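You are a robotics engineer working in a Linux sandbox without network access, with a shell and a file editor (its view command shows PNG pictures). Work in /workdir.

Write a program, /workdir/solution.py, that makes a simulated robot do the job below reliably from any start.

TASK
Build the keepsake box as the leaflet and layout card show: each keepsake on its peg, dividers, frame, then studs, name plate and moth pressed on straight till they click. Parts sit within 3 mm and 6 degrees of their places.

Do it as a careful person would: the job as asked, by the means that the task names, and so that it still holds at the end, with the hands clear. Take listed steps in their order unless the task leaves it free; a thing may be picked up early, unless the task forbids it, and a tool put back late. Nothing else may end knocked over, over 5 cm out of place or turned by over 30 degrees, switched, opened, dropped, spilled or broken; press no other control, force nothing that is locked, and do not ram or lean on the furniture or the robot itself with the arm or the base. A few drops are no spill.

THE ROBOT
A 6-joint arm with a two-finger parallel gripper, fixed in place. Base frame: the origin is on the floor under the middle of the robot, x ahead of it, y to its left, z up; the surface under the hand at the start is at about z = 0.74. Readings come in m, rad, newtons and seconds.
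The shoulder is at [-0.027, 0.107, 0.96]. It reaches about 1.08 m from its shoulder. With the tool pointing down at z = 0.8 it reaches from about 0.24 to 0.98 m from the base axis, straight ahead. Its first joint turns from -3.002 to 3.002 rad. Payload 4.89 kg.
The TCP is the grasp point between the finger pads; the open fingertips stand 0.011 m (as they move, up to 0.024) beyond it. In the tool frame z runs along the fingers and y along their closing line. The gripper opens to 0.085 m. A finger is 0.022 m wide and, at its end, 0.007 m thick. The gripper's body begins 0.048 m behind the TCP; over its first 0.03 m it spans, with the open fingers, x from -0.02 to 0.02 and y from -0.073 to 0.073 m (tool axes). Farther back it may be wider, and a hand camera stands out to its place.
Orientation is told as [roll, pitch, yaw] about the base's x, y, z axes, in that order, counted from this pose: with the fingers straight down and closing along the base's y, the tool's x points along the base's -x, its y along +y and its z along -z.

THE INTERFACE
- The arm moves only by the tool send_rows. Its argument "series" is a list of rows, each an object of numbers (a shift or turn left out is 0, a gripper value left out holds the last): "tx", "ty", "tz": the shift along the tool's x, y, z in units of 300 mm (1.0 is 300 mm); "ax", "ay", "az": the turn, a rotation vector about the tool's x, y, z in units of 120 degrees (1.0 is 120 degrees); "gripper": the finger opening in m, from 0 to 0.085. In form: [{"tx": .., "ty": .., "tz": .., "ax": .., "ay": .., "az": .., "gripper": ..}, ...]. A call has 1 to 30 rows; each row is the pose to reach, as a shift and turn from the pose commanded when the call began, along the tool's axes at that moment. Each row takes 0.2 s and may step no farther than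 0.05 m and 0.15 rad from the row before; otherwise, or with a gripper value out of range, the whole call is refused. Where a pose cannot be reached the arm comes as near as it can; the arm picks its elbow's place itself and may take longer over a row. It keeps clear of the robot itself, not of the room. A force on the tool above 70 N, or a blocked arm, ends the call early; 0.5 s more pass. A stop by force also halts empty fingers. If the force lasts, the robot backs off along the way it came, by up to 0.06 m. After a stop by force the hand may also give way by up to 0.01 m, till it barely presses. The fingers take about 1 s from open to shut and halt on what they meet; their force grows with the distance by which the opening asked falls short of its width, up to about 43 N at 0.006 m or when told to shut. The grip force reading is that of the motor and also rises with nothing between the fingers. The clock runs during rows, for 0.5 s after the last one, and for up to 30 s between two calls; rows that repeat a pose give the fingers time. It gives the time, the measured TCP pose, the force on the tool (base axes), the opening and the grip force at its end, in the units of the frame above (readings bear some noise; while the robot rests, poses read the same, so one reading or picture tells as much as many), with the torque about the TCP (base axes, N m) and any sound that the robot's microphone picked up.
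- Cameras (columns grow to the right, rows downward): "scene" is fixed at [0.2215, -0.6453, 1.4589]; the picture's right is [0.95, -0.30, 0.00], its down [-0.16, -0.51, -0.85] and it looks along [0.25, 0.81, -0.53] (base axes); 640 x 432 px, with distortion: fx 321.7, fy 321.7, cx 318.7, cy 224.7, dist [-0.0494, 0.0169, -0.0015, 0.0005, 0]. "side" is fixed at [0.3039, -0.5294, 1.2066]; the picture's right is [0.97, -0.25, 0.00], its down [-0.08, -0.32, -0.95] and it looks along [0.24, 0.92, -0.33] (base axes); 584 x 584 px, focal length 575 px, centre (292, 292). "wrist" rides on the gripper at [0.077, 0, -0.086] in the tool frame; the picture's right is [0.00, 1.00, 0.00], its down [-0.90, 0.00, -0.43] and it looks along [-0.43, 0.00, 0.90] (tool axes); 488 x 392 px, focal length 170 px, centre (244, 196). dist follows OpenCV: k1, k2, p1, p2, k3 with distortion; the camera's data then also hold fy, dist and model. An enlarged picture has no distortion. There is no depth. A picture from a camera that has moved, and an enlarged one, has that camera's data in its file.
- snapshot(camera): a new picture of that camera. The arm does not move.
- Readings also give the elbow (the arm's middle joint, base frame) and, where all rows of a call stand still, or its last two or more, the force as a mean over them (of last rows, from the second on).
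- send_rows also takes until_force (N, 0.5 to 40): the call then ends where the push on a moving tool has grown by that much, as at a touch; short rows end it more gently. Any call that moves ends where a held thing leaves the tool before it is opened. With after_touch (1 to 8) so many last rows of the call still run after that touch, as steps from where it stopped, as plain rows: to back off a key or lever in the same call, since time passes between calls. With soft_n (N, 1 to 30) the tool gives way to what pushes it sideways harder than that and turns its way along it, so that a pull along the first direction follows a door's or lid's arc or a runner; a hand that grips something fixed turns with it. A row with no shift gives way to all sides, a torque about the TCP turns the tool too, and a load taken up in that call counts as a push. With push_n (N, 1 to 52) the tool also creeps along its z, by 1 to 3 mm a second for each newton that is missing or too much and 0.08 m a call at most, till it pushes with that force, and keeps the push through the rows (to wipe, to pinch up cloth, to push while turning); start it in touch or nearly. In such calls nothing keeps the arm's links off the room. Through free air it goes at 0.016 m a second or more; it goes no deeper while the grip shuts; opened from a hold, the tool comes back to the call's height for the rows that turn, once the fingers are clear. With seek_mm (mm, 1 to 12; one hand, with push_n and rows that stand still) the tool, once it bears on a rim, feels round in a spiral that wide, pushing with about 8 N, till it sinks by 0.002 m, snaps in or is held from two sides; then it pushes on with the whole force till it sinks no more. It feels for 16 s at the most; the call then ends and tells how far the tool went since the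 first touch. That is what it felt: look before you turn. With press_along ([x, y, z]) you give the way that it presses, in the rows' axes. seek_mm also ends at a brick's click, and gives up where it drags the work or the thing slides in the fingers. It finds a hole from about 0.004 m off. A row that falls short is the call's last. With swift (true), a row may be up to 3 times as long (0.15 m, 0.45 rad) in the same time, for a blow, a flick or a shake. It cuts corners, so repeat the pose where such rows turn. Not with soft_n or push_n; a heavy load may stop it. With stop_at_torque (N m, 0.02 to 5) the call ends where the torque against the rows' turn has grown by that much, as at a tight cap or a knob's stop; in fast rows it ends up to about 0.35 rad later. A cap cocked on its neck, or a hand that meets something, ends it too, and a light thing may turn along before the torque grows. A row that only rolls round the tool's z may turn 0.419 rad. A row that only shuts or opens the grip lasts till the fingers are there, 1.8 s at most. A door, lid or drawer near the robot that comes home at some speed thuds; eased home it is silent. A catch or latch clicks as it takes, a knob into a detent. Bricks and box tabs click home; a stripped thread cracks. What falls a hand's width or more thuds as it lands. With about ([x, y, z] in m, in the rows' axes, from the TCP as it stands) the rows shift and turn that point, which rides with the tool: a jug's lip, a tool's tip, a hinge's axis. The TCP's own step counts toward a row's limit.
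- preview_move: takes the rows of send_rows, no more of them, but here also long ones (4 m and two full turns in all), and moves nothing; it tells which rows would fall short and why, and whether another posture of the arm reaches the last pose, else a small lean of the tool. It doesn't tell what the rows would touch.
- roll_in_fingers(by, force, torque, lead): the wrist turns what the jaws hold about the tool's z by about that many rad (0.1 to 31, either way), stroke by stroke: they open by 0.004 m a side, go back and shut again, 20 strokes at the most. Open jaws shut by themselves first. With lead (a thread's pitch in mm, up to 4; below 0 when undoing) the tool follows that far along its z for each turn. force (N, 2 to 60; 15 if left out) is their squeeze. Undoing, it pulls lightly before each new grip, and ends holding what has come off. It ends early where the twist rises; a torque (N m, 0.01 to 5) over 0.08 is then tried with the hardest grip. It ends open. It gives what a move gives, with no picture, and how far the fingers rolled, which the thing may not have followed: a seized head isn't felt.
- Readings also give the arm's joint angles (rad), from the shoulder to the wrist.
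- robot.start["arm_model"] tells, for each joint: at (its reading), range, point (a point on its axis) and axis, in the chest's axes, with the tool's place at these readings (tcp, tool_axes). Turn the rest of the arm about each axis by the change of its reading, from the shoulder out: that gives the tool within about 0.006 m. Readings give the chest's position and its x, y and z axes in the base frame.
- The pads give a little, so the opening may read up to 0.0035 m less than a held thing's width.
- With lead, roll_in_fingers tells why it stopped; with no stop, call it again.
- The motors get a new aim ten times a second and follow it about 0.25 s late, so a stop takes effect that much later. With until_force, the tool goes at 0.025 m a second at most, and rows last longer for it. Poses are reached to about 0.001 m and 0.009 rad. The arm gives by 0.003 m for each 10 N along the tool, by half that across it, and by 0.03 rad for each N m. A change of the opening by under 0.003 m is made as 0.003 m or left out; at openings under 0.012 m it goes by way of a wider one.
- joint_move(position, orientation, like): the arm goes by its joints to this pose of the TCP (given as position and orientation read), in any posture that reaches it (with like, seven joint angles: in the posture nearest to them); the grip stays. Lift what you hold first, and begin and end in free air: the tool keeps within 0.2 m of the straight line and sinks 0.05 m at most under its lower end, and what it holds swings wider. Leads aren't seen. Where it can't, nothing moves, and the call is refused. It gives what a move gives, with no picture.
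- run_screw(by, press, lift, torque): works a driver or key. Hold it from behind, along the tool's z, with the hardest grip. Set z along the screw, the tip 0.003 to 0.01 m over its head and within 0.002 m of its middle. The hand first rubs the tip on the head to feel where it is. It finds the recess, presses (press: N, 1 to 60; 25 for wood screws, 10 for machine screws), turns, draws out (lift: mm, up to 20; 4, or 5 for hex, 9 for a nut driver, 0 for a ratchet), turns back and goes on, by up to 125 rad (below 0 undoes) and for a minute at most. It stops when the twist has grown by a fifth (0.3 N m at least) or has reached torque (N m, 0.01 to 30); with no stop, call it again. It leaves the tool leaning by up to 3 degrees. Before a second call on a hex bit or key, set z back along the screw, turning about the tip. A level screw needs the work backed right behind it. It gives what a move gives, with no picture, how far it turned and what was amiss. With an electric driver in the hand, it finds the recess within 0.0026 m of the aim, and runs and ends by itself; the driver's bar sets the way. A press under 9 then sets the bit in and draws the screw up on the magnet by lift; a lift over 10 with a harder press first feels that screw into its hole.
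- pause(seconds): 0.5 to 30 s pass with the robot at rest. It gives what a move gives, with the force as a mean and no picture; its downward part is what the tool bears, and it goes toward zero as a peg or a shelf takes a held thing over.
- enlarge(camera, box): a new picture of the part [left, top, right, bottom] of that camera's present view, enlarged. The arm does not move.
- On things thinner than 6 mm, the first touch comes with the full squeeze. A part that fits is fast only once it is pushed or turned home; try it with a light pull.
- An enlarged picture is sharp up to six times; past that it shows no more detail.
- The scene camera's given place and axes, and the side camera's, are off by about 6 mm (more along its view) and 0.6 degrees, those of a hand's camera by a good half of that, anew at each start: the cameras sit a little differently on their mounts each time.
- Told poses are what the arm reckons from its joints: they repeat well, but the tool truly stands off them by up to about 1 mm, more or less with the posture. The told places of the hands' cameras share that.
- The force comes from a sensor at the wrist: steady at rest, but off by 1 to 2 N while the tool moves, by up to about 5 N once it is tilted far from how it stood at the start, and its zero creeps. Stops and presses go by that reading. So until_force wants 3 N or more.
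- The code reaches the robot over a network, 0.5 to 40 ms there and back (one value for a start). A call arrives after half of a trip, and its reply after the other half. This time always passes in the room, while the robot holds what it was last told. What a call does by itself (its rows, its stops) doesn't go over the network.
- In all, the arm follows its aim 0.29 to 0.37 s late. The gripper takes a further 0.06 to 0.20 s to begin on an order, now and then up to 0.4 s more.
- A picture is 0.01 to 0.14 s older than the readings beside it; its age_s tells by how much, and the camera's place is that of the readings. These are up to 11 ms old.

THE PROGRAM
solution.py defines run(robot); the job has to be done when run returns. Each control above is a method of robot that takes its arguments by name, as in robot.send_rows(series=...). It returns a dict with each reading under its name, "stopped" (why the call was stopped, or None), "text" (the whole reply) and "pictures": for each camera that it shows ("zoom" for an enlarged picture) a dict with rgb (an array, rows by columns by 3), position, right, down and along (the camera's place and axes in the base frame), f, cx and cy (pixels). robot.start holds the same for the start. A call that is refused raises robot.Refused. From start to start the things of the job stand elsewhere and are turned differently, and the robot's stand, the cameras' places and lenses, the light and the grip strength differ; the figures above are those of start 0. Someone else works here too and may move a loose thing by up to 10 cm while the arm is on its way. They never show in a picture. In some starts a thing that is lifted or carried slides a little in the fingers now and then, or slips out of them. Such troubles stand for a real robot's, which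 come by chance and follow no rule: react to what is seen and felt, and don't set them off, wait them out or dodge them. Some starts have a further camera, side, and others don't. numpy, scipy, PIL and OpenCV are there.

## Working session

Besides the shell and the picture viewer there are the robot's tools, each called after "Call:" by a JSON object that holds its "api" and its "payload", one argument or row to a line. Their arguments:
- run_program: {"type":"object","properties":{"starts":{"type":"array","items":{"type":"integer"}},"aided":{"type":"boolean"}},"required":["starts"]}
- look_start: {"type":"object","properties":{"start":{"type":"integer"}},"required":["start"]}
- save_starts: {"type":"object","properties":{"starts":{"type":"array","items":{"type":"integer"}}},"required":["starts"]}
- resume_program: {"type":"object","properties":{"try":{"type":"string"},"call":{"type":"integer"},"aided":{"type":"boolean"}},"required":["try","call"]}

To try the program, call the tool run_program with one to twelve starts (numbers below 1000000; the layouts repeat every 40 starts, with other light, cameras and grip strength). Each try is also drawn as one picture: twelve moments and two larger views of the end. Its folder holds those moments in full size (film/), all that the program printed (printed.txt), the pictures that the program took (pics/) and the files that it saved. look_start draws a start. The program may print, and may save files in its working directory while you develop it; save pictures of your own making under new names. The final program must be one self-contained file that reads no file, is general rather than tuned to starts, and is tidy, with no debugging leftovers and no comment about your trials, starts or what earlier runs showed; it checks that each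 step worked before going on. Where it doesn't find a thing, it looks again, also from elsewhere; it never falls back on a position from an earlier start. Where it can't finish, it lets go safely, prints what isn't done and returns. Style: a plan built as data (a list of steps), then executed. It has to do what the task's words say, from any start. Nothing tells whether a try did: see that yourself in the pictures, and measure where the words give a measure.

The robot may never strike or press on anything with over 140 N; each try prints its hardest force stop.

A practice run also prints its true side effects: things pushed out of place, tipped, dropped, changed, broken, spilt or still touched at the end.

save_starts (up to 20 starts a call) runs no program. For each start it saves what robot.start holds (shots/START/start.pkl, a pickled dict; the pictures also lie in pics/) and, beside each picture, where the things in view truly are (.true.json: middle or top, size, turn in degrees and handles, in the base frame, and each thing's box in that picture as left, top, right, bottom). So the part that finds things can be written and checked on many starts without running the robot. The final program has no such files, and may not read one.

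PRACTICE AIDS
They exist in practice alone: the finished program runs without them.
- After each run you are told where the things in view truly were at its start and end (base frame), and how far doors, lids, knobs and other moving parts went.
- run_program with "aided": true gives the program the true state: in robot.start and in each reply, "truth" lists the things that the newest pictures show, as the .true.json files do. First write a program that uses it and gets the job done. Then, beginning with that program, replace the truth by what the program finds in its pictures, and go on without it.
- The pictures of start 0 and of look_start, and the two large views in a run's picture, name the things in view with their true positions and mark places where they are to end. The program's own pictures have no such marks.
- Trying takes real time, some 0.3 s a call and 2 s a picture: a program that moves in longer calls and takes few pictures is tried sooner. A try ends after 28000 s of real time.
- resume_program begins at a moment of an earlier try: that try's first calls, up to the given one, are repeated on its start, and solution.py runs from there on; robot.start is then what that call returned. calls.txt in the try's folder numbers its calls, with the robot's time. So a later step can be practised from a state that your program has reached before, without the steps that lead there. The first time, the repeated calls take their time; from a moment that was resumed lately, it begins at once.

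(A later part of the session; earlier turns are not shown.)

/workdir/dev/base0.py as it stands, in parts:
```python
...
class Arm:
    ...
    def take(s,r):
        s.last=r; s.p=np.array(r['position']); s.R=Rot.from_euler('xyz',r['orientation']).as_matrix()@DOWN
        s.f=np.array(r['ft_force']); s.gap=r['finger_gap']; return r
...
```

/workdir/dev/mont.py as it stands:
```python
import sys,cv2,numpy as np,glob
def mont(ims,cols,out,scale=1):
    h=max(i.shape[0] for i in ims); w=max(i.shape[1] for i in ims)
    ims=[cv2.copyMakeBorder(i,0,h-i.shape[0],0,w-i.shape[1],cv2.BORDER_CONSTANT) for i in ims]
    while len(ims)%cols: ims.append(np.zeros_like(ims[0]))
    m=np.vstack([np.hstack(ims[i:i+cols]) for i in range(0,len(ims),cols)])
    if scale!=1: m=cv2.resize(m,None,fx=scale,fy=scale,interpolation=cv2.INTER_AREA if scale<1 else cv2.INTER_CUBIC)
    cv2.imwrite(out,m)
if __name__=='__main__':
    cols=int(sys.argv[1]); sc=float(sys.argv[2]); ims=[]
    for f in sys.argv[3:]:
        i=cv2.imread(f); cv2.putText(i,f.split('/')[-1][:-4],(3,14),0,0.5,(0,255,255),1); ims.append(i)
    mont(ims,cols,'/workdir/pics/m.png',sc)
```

View /workdir/pics/m.png

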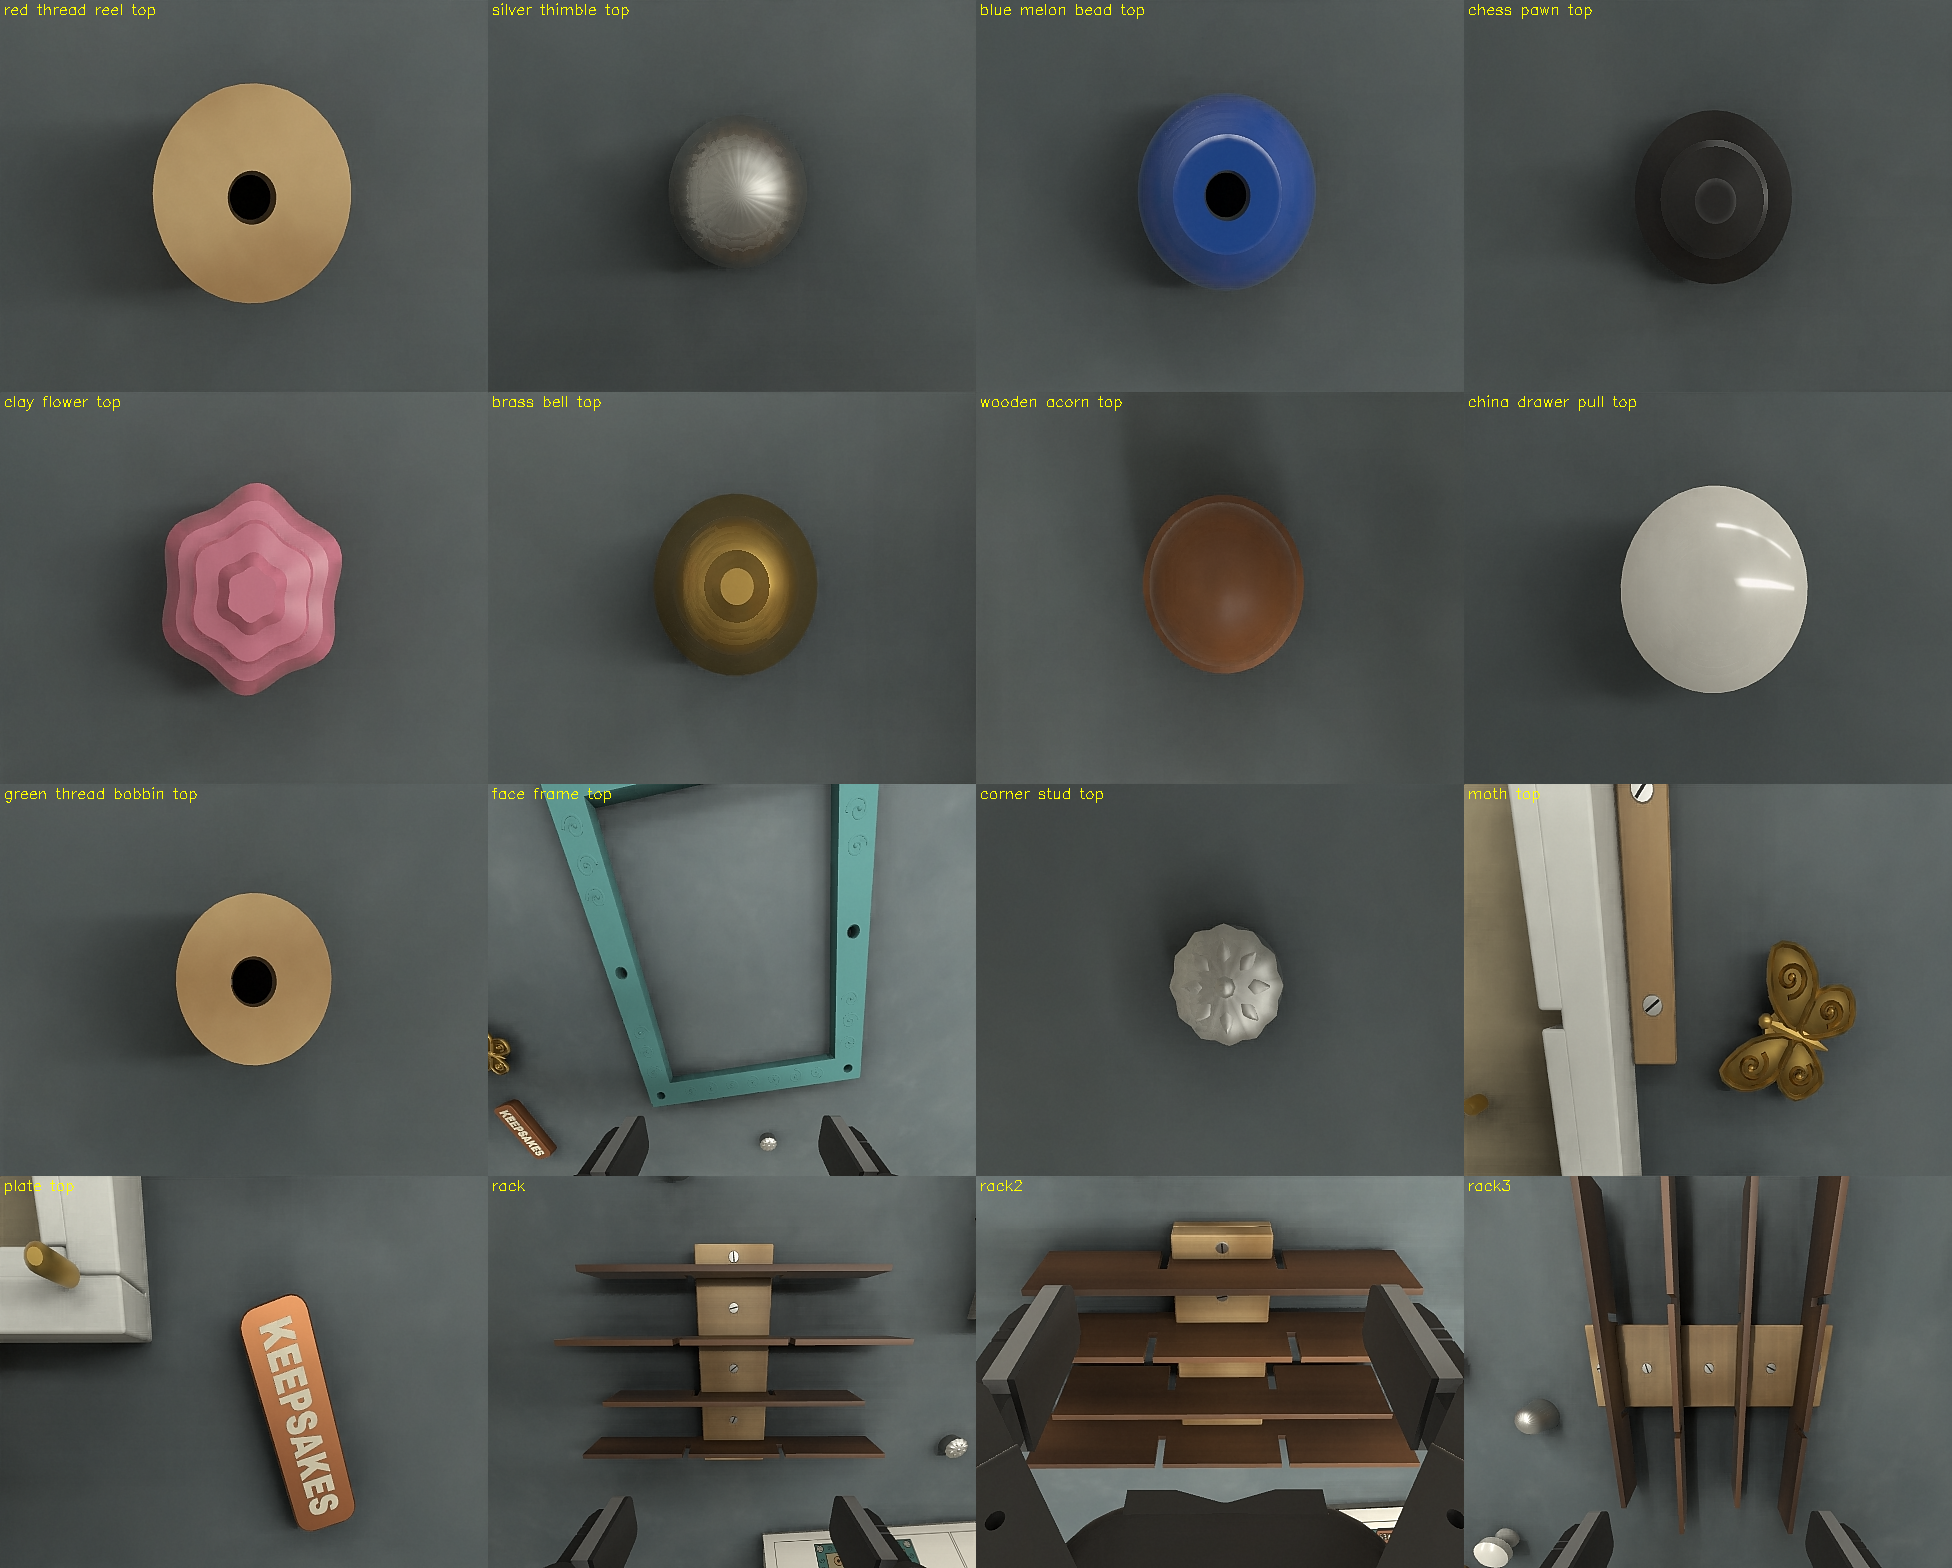

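View /workdir/pics/m2.png

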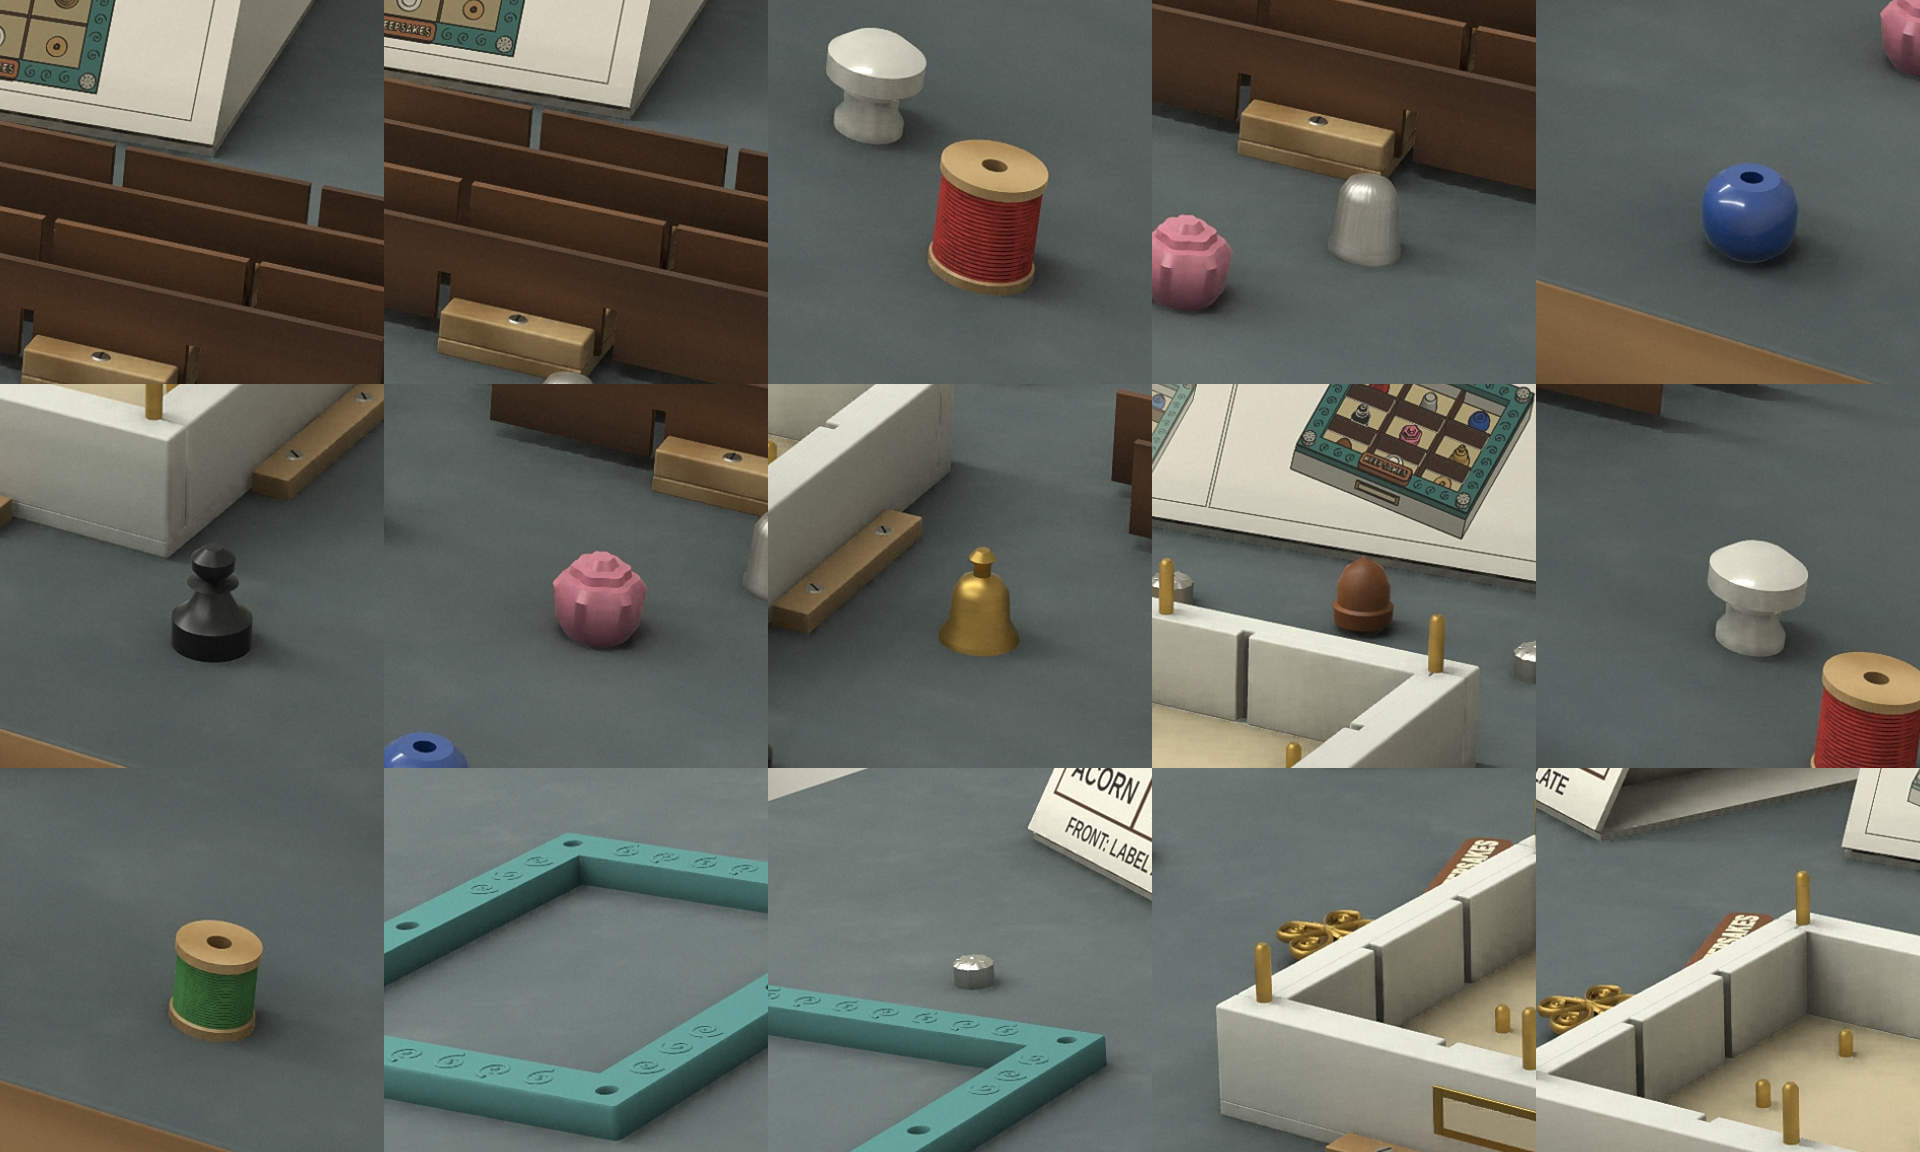

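View /workdir/pics/m3.png

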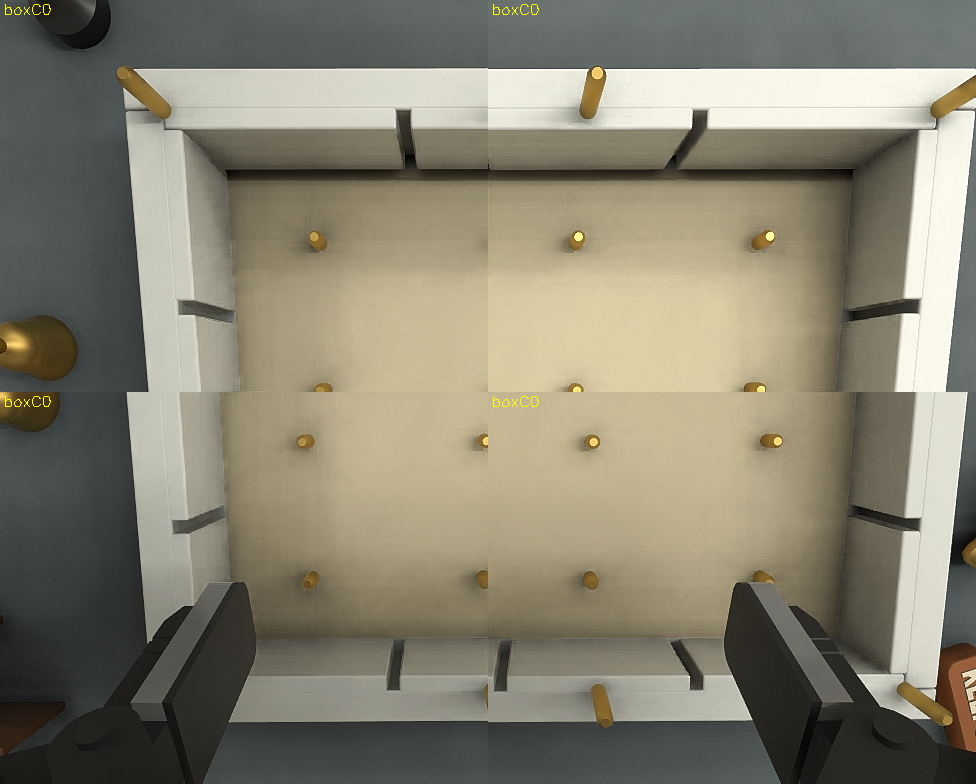

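```bash
cd /workdir; cat > dev/v0.py <<'E'
import numpy as np, cv2, pickle
from scipy.spatial.transform import Rotation as Rot
from scipy.optimize import least_squares
def rv(w): return Rot.from_rotvec(w).as_matrix()
def Rz(a): return rv([0,0,a])
class View:
    def __init__(s,pic):
        s.rgb=pic['rgb']; s.img=cv2.GaussianBlur(s.rgb.astype(np.float32),(0,0),0.7)
        s.p0=np.array(pic['position']); s.R0=Rot.from_matrix(np.array([pic['right'],pic['down'],pic['along']]).T).as_matrix()
        s.f=pic['f']; s.c=np.array([pic['cx'],pic['cy']])-0.5; s.set(np.zeros(6))
    def set(s,fix):
        s.p=s.p0+s.R0@fix[:3]; s.R=s.R0@rv(fix[3:]); return s
    def proj(s,P):
        q=(np.asarray(P)-s.p)@s.R; return s.c+s.f*q[...,:2]/q[...,2:]
    def ray(s,uv):
        uv=np.asarray(uv,float); d=np.concatenate([(uv-s.c)/s.f,np.ones(uv.shape[:-1]+(1,))],-1); return d@s.R.T
    def onplane(s,uv,z):
        d=s.ray(uv); return s.p+d*((z-s.p[2])/d[...,2:])
    def samp(s,uv,img=None):
        uv=np.asarray(uv,np.float32)
        return cv2.remap(s.img if img is None else img,uv[...,0],uv[...,1],cv2.INTER_LINEAR,borderMode=cv2.BORDER_REPLICATE)
    def ortho(s,o,ax,ay,nx,ny,res):
        gx,gy=np.meshgrid((np.arange(nx)-(nx-1)/2)*res,(np.arange(ny)-(ny-1)/2)*res)
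        P=np.asarray(o)+gx[...,None]*np.asarray(ax)+gy[...,None]*np.asarray(ay)
        uv=s.proj(P).astype(np.float32)
        return cv2.remap(s.rgb,uv[...,0],uv[...,1],cv2.INTER_CUBIC)
def find_edges(v,P,T,reach):
    uv=v.proj(P); t=v.proj(P+1e-4*T)-uv; t/=np.linalg.norm(t,axis=1,keepdims=True); n=np.c_[t[:,1],-t[:,0]]
    s=np.arange(-reach-1,reach+1.01,0.5)
    prof=sum(v.samp(uv[:,None]+s[None,:,None]*n[:,None]+k*t[:,None]) for k in(-1,0,1))/3
    g=np.linalg.norm(prof[:,2:]-prof[:,:-2],axis=2); s=s[1:-1]
    i=np.argmax(g[:,1:-1]*np.exp(-0.5*(s[1:-1]/reach)**2),1)+1; r=np.arange(len(i))
    a,b,c=g[r,i-1],g[r,i],g[r,i+1]
    off=s[i]+0.5*np.clip(0.5*(a-c)/np.minimum(a-2*b+c,-1e-6),-1,1)
    h,w=v.rgb.shape[:2]
    ok=(uv[:,0]>3)&(uv[:,0]<w-4)&(uv[:,1]>3)&(uv[:,1]<h-4)&(b>6)&(b>=a)&(b>=c)&(prof.max(2).min(1)>35)
    return uv+off[:,None]*n,n,ok
def rect(hx,hy,z,n=40):
    c=np.array([[-hx,-hy,z],[hx,-hy,z],[hx,hy,z],[-hx,hy,z]]); s=np.linspace(0.06,0.94,n)[:,None]
    P=np.vstack([c[i]+(c[(i+1)%4]-c[i])*s for i in range(4)]); T=np.repeat([[1,0,0],[0,1,0],[-1,0,0],[0,-1,0]],n,0)
    return P,T.astype(float)
def save(im,f): cv2.imwrite(f,cv2.cvtColor(im,cv2.COLOR_RGB2BGR))
E
cat > dev/g1.py <<'E'
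from v0 import *
from mont import mont
G=pickle.load(open('../runs/004_start0/geo.pkl','rb'))
DOWN=np.diag([-1.,1,-1])
M=[];
for g in G[:33]:
    v=View(g[1]); R=Rot.from_euler('xyz',g[2]['orientation']).as_matrix()@DOWN
    M.append(np.r_[R.T@(v.p0-g[2]['position']),(R.T@v.R0).T.ravel()])
print(np.mean(M,0).round(5),np.std(M,0).round(5))
V=[View(g[1]) for g in G[:17]]
v=V[7]
print(v.onplane([[0,0]],0.78))
ims=[v.ortho([0.555,0.46,0.777],[.7071,-.7071,0],[-.7071,-.7071,0],700,600,0.0004) for v in (V[0],V[1],V[5],V[7])]
save(np.vstack([np.hstack(ims[:2]),np.hstack(ims[2:])]),'../pics/m.png')
E
cd dev; python3 g1.py
```

```text
[ 7.6850e-02  3.6000e-04 -8.6920e-02 -7.8000e-04  1.0000e+00  9.0000e-05
 -9.0267e-01 -6.7000e-04 -4.3034e-01 -4.3034e-01 -4.1000e-04  9.0267e-01] [0.0001  0.00013 0.00018 0.00054 0.      0.00062 0.00026 0.00063 0.00054
 0.00054 0.00052 0.00026]
[[0.57466719 0.28675482 0.78      ]]
```

View /workdir/pics/m.png

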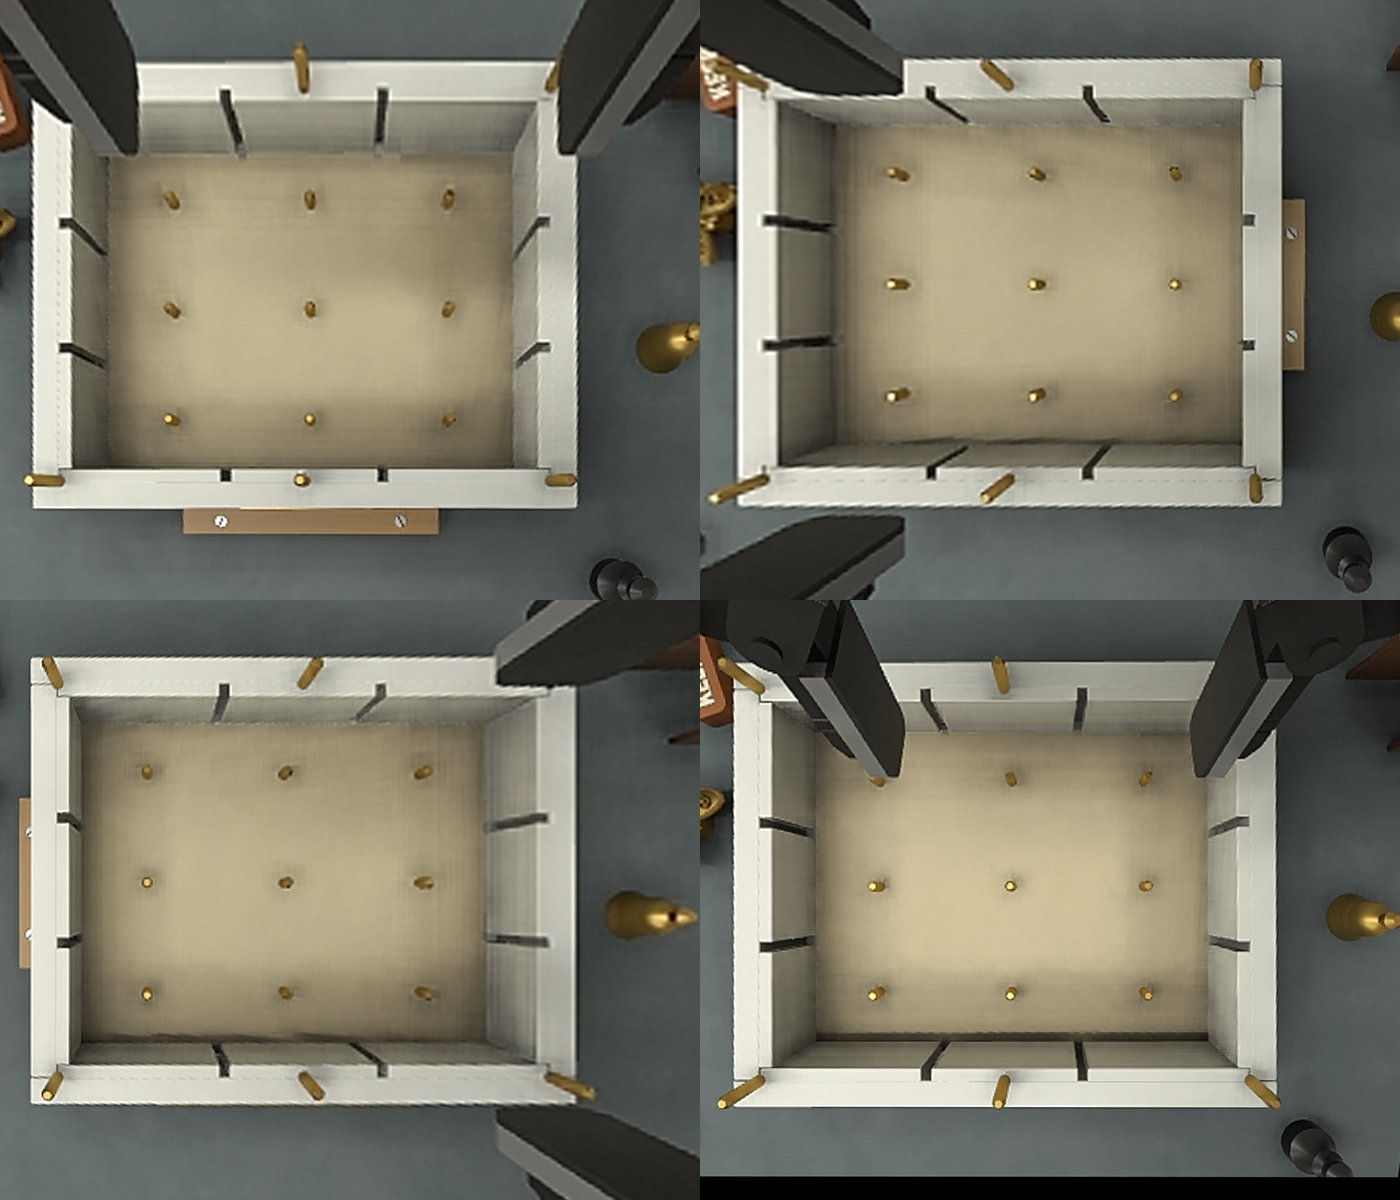

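```bash
cd /workdir/dev; cat > g2.py <<'E'
from v0 import *
DOWN=np.diag([-1.,1,-1])
for i in range(6):
    s=pickle.load(open('../shots/%d/start.pkl'%i,'rb')); v=View(s['pictures']['wrist']); R=Rot.from_euler('xyz',s['orientation']).as_matrix()@DOWN
    print((R.T@(v.p0-s['position'])).round(4),(R.T@v.R0).T.ravel().round(4))
G=pickle.load(open('../runs/004_start0/geo.pkl','rb'))
V=[View(g[1]) for g in G[:17]]
x0=np.r_[np.zeros(6),0.538,0.483-0.01,-np.pi/4,0.777,0.109,0.089,0.094,0.074,0,0,0,0]
c=np.array([0.555,0.46])+(-0.017)*np.array([.7071,-.7071])+(0.006)*np.array([.7071,.7071]); x0[6:8]=c
def model(x):
    P1,T1=rect(x[10],x[11],0);P2,T2=rect(x[12],x[13],0)
    R=rv([x[16],x[17],0])@Rz(x[8]); return np.vstack([P1,P2])@R.T+[x[6],x[7],x[9]],np.vstack([T1,T2])@R.T
x=x0
for reach in (8,5,3,2,2):
    P,T=model(x); E=[find_edges(v.set(x[:6]),P,T,reach*v.f/220) for v in V]
    def res(x,split=False):
        P,T=model(x); r=[(((v.set(x[:6]).proj(P)+x[14:16]-e[0])*e[1]).sum(1))[e[2]] for v,e in zip(V,E)]
        return r if split else np.concatenate(r)
    x=least_squares(res,x,loss='cauchy',f_scale=reach*0.1,x_scale=1e-3).x
    print((x*1000).round(2))
print([ (len(r),np.median(abs(r)).round(2)) for r in res(x,True)])
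np.save('x0.npy',x)
E
python3 g2.py
```

```text
[ 0.0772  0.0006 -0.087 ] [-9.000e-04  1.000e+00  7.000e-04 -9.027e-01 -6.000e-04 -4.303e-01
 -4.303e-01 -1.000e-03  9.027e-01]
[ 0.0769  0.0004 -0.0869] [-7.000e-04  1.000e+00  1.900e-03 -9.021e-01  2.000e-04 -4.315e-01
 -4.315e-01 -2.000e-03  9.021e-01]
[ 0.0769  0.0003 -0.0867] [ 8.000e-04  1.000e+00 -0.000e+00 -9.029e-01  8.000e-04 -4.298e-01
 -4.298e-01  4.000e-04  9.029e-01]
[ 0.0771  0.0005 -0.087 ] [ 4.000e-04  1.000e+00  1.000e-04 -9.024e-01  4.000e-04 -4.308e-01
 -4.308e-01  1.000e-04  9.024e-01]
[ 0.0768  0.0006 -0.0867] [-7.000e-04  1.000e+00  7.000e-04 -9.037e-01 -3.000e-04 -4.281e-01
 -4.281e-01 -9.000e-04  9.037e-01]
[ 0.0769  0.0006 -0.087 ] [ 1.000e-04  1.000e+00 -6.000e-04 -9.026e-01 -2.000e-04 -4.305e-01
 -4.305e-01  5.000e-04  9.026e-01]
[-1.3400e+00  1.7100e+00 -5.0400e+00 -4.3000e-01  2.9800e+00  9.1000e-01
  5.4750e+02  4.7796e+02 -7.8446e+02  7.7769e+02  1.1152e+02  9.1380e+01
  9.5630e+01  7.5470e+01 -5.0350e+01 -7.8780e+01 -1.3500e+00 -1.3000e-01]
[-1.2900e+00  1.7200e+00 -5.1800e+00 -4.0000e-01  2.6400e+00  1.6300e+00
  5.4751e+02  4.7797e+02 -7.8528e+02  7.7781e+02  1.1154e+02  9.1400e+01
  9.5630e+01  7.5470e+01 -5.5180e+01 -1.3652e+02 -1.4600e+00 -2.6000e-01]
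[-1.2500e+00  1.6800e+00 -5.0600e+00 -6.6000e-01  2.3900e+00  2.0300e+00
  5.4750e+02  4.7797e+02 -7.8571e+02  7.7763e+02  1.1156e+02  9.1420e+01
  9.5650e+01  7.5490e+01 -6.0250e+01 -5.8880e+01 -1.4200e+00 -7.0000e-01]
[-1.2400e+00  1.7500e+00 -5.4100e+00 -4.1000e-01  2.4300e+00  1.4000e+00
  5.4751e+02  4.7796e+02 -7.8513e+02  7.7789e+02  1.1162e+02  9.1480e+01
  9.5680e+01  7.5530e+01 -5.0230e+01 -1.3613e+02 -1.2000e+00 -4.1000e-01]
[-1.2000e+00  1.7000e+00 -5.3300e+00 -7.1000e-01  2.0300e+00  2.4100e+00
  5.4749e+02  4.7799e+02 -7.8613e+02  7.7775e+02  1.1166e+02  9.1500e+01
  9.5720e+01  7.5550e+01 -8.2730e+01 -8.5570e+01 -1.5500e+00 -9.9000e-01]
[(283, np.float64(0.14)), (283, np.float64(0.17)), (277, np.float64(0.1)), (282, np.float64(0.21)), (275, np.float64(0.15)), (304, np.float64(0.11)), (265, np.float64(0.17)), (265, np.float64(0.19)), (72, np.float64(0.14)), (85, np.float64(0.13)), (71, np.float64(0.18)), (76, np.float64(0.22)), (205, np.float64(0.12)), (71, np.float64(0.14)), (42, np.float64(0.09)), (75, np.float64(0.21)), (43, np.float64(0.15))]
```

```bash
cd /workdir/dev; cat > g3.py <<'E'
from v0 import *
G=pickle.load(open('../runs/004_start0/geo.pkl','rb'))
V=[View(g[1]) for g in G[:17]]
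x=np.load('x0.npy')[[0,1,2,3,4,5,6,7,8,9]]
def model(x):
    P1,T1=rect(.111,.091,0);P2,T2=rect(.095,.075,0)
    R=Rz(x[8]); return np.vstack([P1,P2])@R.T+[x[6],x[7],x[9]],np.vstack([T1,T2])@R.T
for reach in (3,2,2):
    P,T=model(x); E=[find_edges(v.set(x[:6]),P,T,reach*v.f/220) for v in V]
    def res(x,split=False):
        P,T=model(x); r=[(((v.set(x[:6]).proj(P)-e[0])*e[1]).sum(1))[e[2]] for v,e in zip(V,E)]
        return r if split else np.concatenate(r)
    x=least_squares(res,x,loss='cauchy',f_scale=reach*0.1,x_scale=1e-3).x
print((x*1000).round(2)); print([ float(np.median(abs(r)).round(2)) for r in res(x,True)])
np.save('x1.npy',x)
for v in V: v.set(x[:6])
R=Rz(x[8]); o=np.array([x[6],x[7],x[9]])
# floor depth
for z in np.arange(-0.036,-0.026,0.001):
    P,T=rect(.095,.075,z); P=P@R.T+o; T=T@R.T; 
    rr=[]
    for v in V[8:12]:
        e=find_edges(v,P,T,3); rr+=list((((v.proj(P)-e[0])*e[1]).sum(1))[e[2]])
    print(round(z,4),len(rr),np.median(rr).round(2),np.median(np.abs(rr)).round(2))
def grid(im,res,step):
    im=im.copy(); h,w=im.shape[:2]
    for k in range(-30,31):
        u=int(round((w-1)/2+k*step/res)); v=int(round((h-1)/2+k*step/res))
        c=(255,0,0) if k%2==0 else (0,0,255)
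        if 0<=u<w: im[::4,u]=c
        if 0<=v<h: im[v,::4]=c
    return im
ims=[]
# vertical planes through pegs and pins, grooves from above
def vert(v,p,n=201):
    w=R@np.array(p)+o; d=w-v.p; t=np.array([d[1],-d[0],0]); t/=np.linalg.norm(t)
    return grid(v.ortho(w,t,[0,0,-1],301,401,0.0001),0.0001,0.005)
ims=[vert(V[11],[-0.1,0.08,0.01]),vert(V[8],[0.1,-0.08,0.01]),vert(V[11],[-0.063,0.05,-0.03]),vert(V[10],[0.063,0.05,-0.03])]
def top(v,p): return grid(v.ortho(R@np.array(p)+o,R[:,0],-R[:,1],301,401,0.0001),0.0001,0.005)
ims+=[top(V[8],[0.03,-0.08,0]),top(V[8],[0.1,-0.025,0]),top(V[9],[0,-0.08,0.018]),top(V[11],[0,0,-0.022])]
save(np.vstack([np.hstack(ims[:4]),np.hstack(ims[4:])]),'../pics/m.png')
E
python3 g3.py
```

```text
[-1.3400e+00  1.6600e+00 -3.7600e+00  1.0000e-02  3.5500e+00 -2.0300e+00
  5.4754e+02  4.7776e+02 -7.8126e+02  7.7728e+02]
[0.11, 0.11, 0.13, 0.18, 0.2, 0.12, 0.18, 0.22, 0.21, 0.35, 0.13, 0.28, 0.17, 0.21, 0.14, 0.21, 0.22]
-0.036 17 0.47 1.62
-0.035 31 0.72 2.12
-0.034 78 2.63 2.63
-0.033 100 1.98 1.98
-0.032 123 1.06 1.06
-0.031 124 0.01 0.37
-0.03 113 -1.17 1.17
-0.029 89 -2.52 2.52
-0.028 46 -2.9 2.9
-0.027 39 -0.0 0.56
```

View /workdir/pics/m.png

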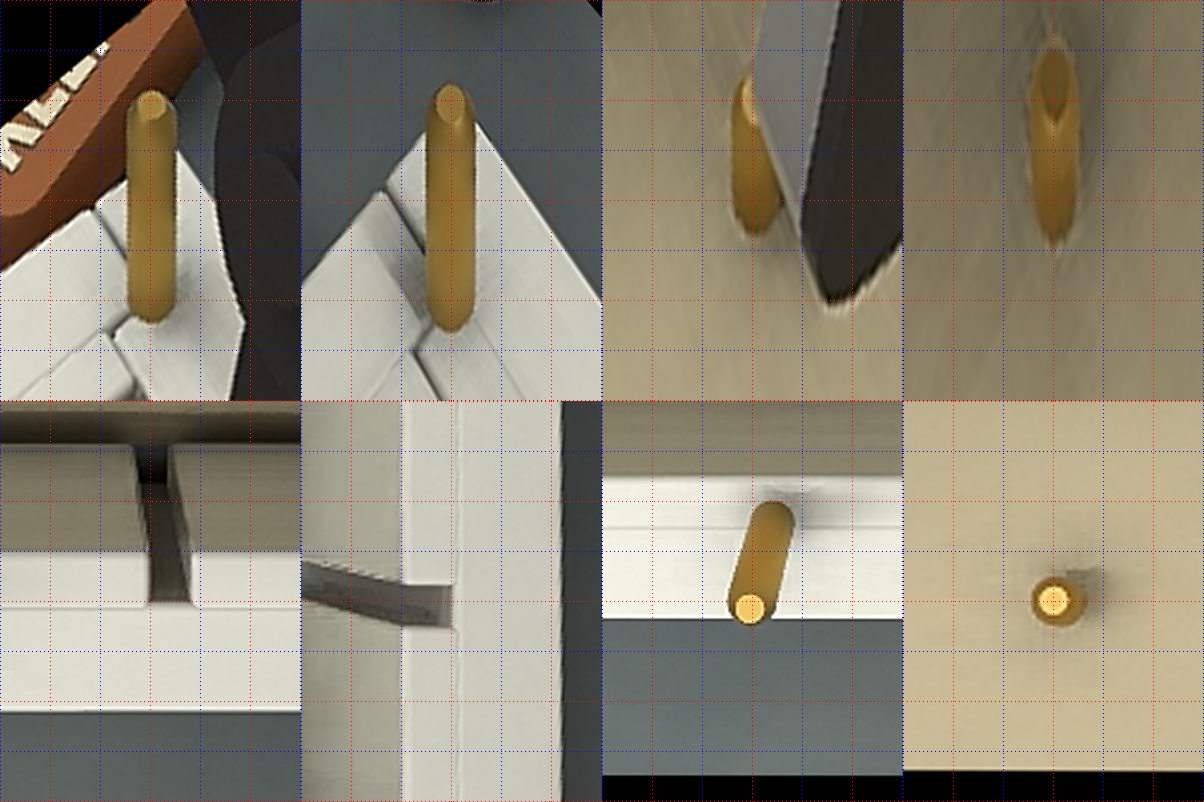

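```bash
cd /workdir/dev
cat > g4.py <<'E'
from v0 import *
import json
G=pickle.load(open('../runs/004_start0/geo.pkl','rb'))
T={t['name']:np.array(t['centre']) for t in json.load(open('../shots/0/pics/000_side.true.json'))['things']}
T['corner stud']=np.array([0.366,0.842,0.745])
def grid(im,res,step):
    im=im.copy(); h,w=im.shape[:2]
    for k in range(-30,31):
        u=int(round((w-1)/2+k*step/res)); v=int(round((h-1)/2+k*step/res))
        c=(255,255,0) if k%2==0 else (0,255,255)
        if 0<=u<w: im[::6,u]=c
        if 0<=v<h: im[v,::6]=c
    return im
ims=[]
for g in G[35:44]+[G[45]]:
    v=View(g[1]); p=T[g[0][:-5]].copy(); p[2]=0.74
    # shift for side camera error
    d=p-v.p; t=np.array([d[1],-d[0],0]); t/=np.linalg.norm(t)
    print(g[0],np.degrees(np.arcsin(-d[2]/np.linalg.norm(d))).round(1))
    ims.append(grid(v.ortho(p+[0,0,0.012]+t*(np.linalg.norm(d)*0.0068+0.001),t,[0,0,-1],361,501,0.0001),0.0001,0.005))
save(np.vstack([np.hstack(ims[:5]),np.hstack(ims[5:])]),'../pics/m.png')
# peg pitch
x=np.load('x1.npy'); R=Rz(x[8]); o=np.array([x[6],x[7],x[9]])
V=[View(g[1]).set(x[:6]) for g in G[:17]]
for px,py in [(0,0),(-.064,-.0505),(0,-.0505),(-.064,0)]:
    A=[];b=[]
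    for v in V:
        uv=v.proj(R@[px,py,-0.022]+o); u,w=np.round(uv).astype(int); k=int(v.f/70)
        if not(k<u<488-k and k<w<392-k): continue
        c=v.img[w-k:w+k+1,u-k:u+k+1]; s=c[...,0]+c[...,1]-c[...,2]
        if s.max()<370: continue
        m=np.clip(s-0.88*s.max(),0,None); yy,xx=np.mgrid[-k:k+1,-k:k+1]
        d=v.ray([u+(m*xx).sum()/m.sum(),w+(m*yy).sum()/m.sum()]); d/=np.linalg.norm(d); M=np.eye(3)-np.outer(d,d); A.append(M); b.append(M@v.p)
    p=np.linalg.lstsq(np.vstack(A),np.concatenate(b),rcond=None)[0]; print(len(A),(R.T@(p-o)*1000).round(2))
E
python3 g4.py
```

```text
red thread reel side 30.3
silver thimble side 26.6
blue melon bead side 30.8
chess pawn side 28.7
clay flower side 27.6
brass bell side 26.3
wooden acorn side 21.4
china drawer pull side 28.6
green thread bobbin side 31.5
corner stud side 18.8Traceback (most recent call last):
  File "/workdir/dev/g4.py", line 34, in <module>
    p=np.linalg.lstsq(np.vstack(A),np.concatenate(b),rcond=None)[0]; print(len(A),(R.T@(p-o)*1000).round(2))
                      ~~~~~~~~~^^^
    return _nx.concatenate(arrs, 0, dtype=dtype, casting=casting)
           ~~~~~~~~~~~~~~~^^^^^^^^^^^^^^^^^^^^^^^^^^^^^^^^^^^^^^^
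ValueError: need at least one array to concatenate
```

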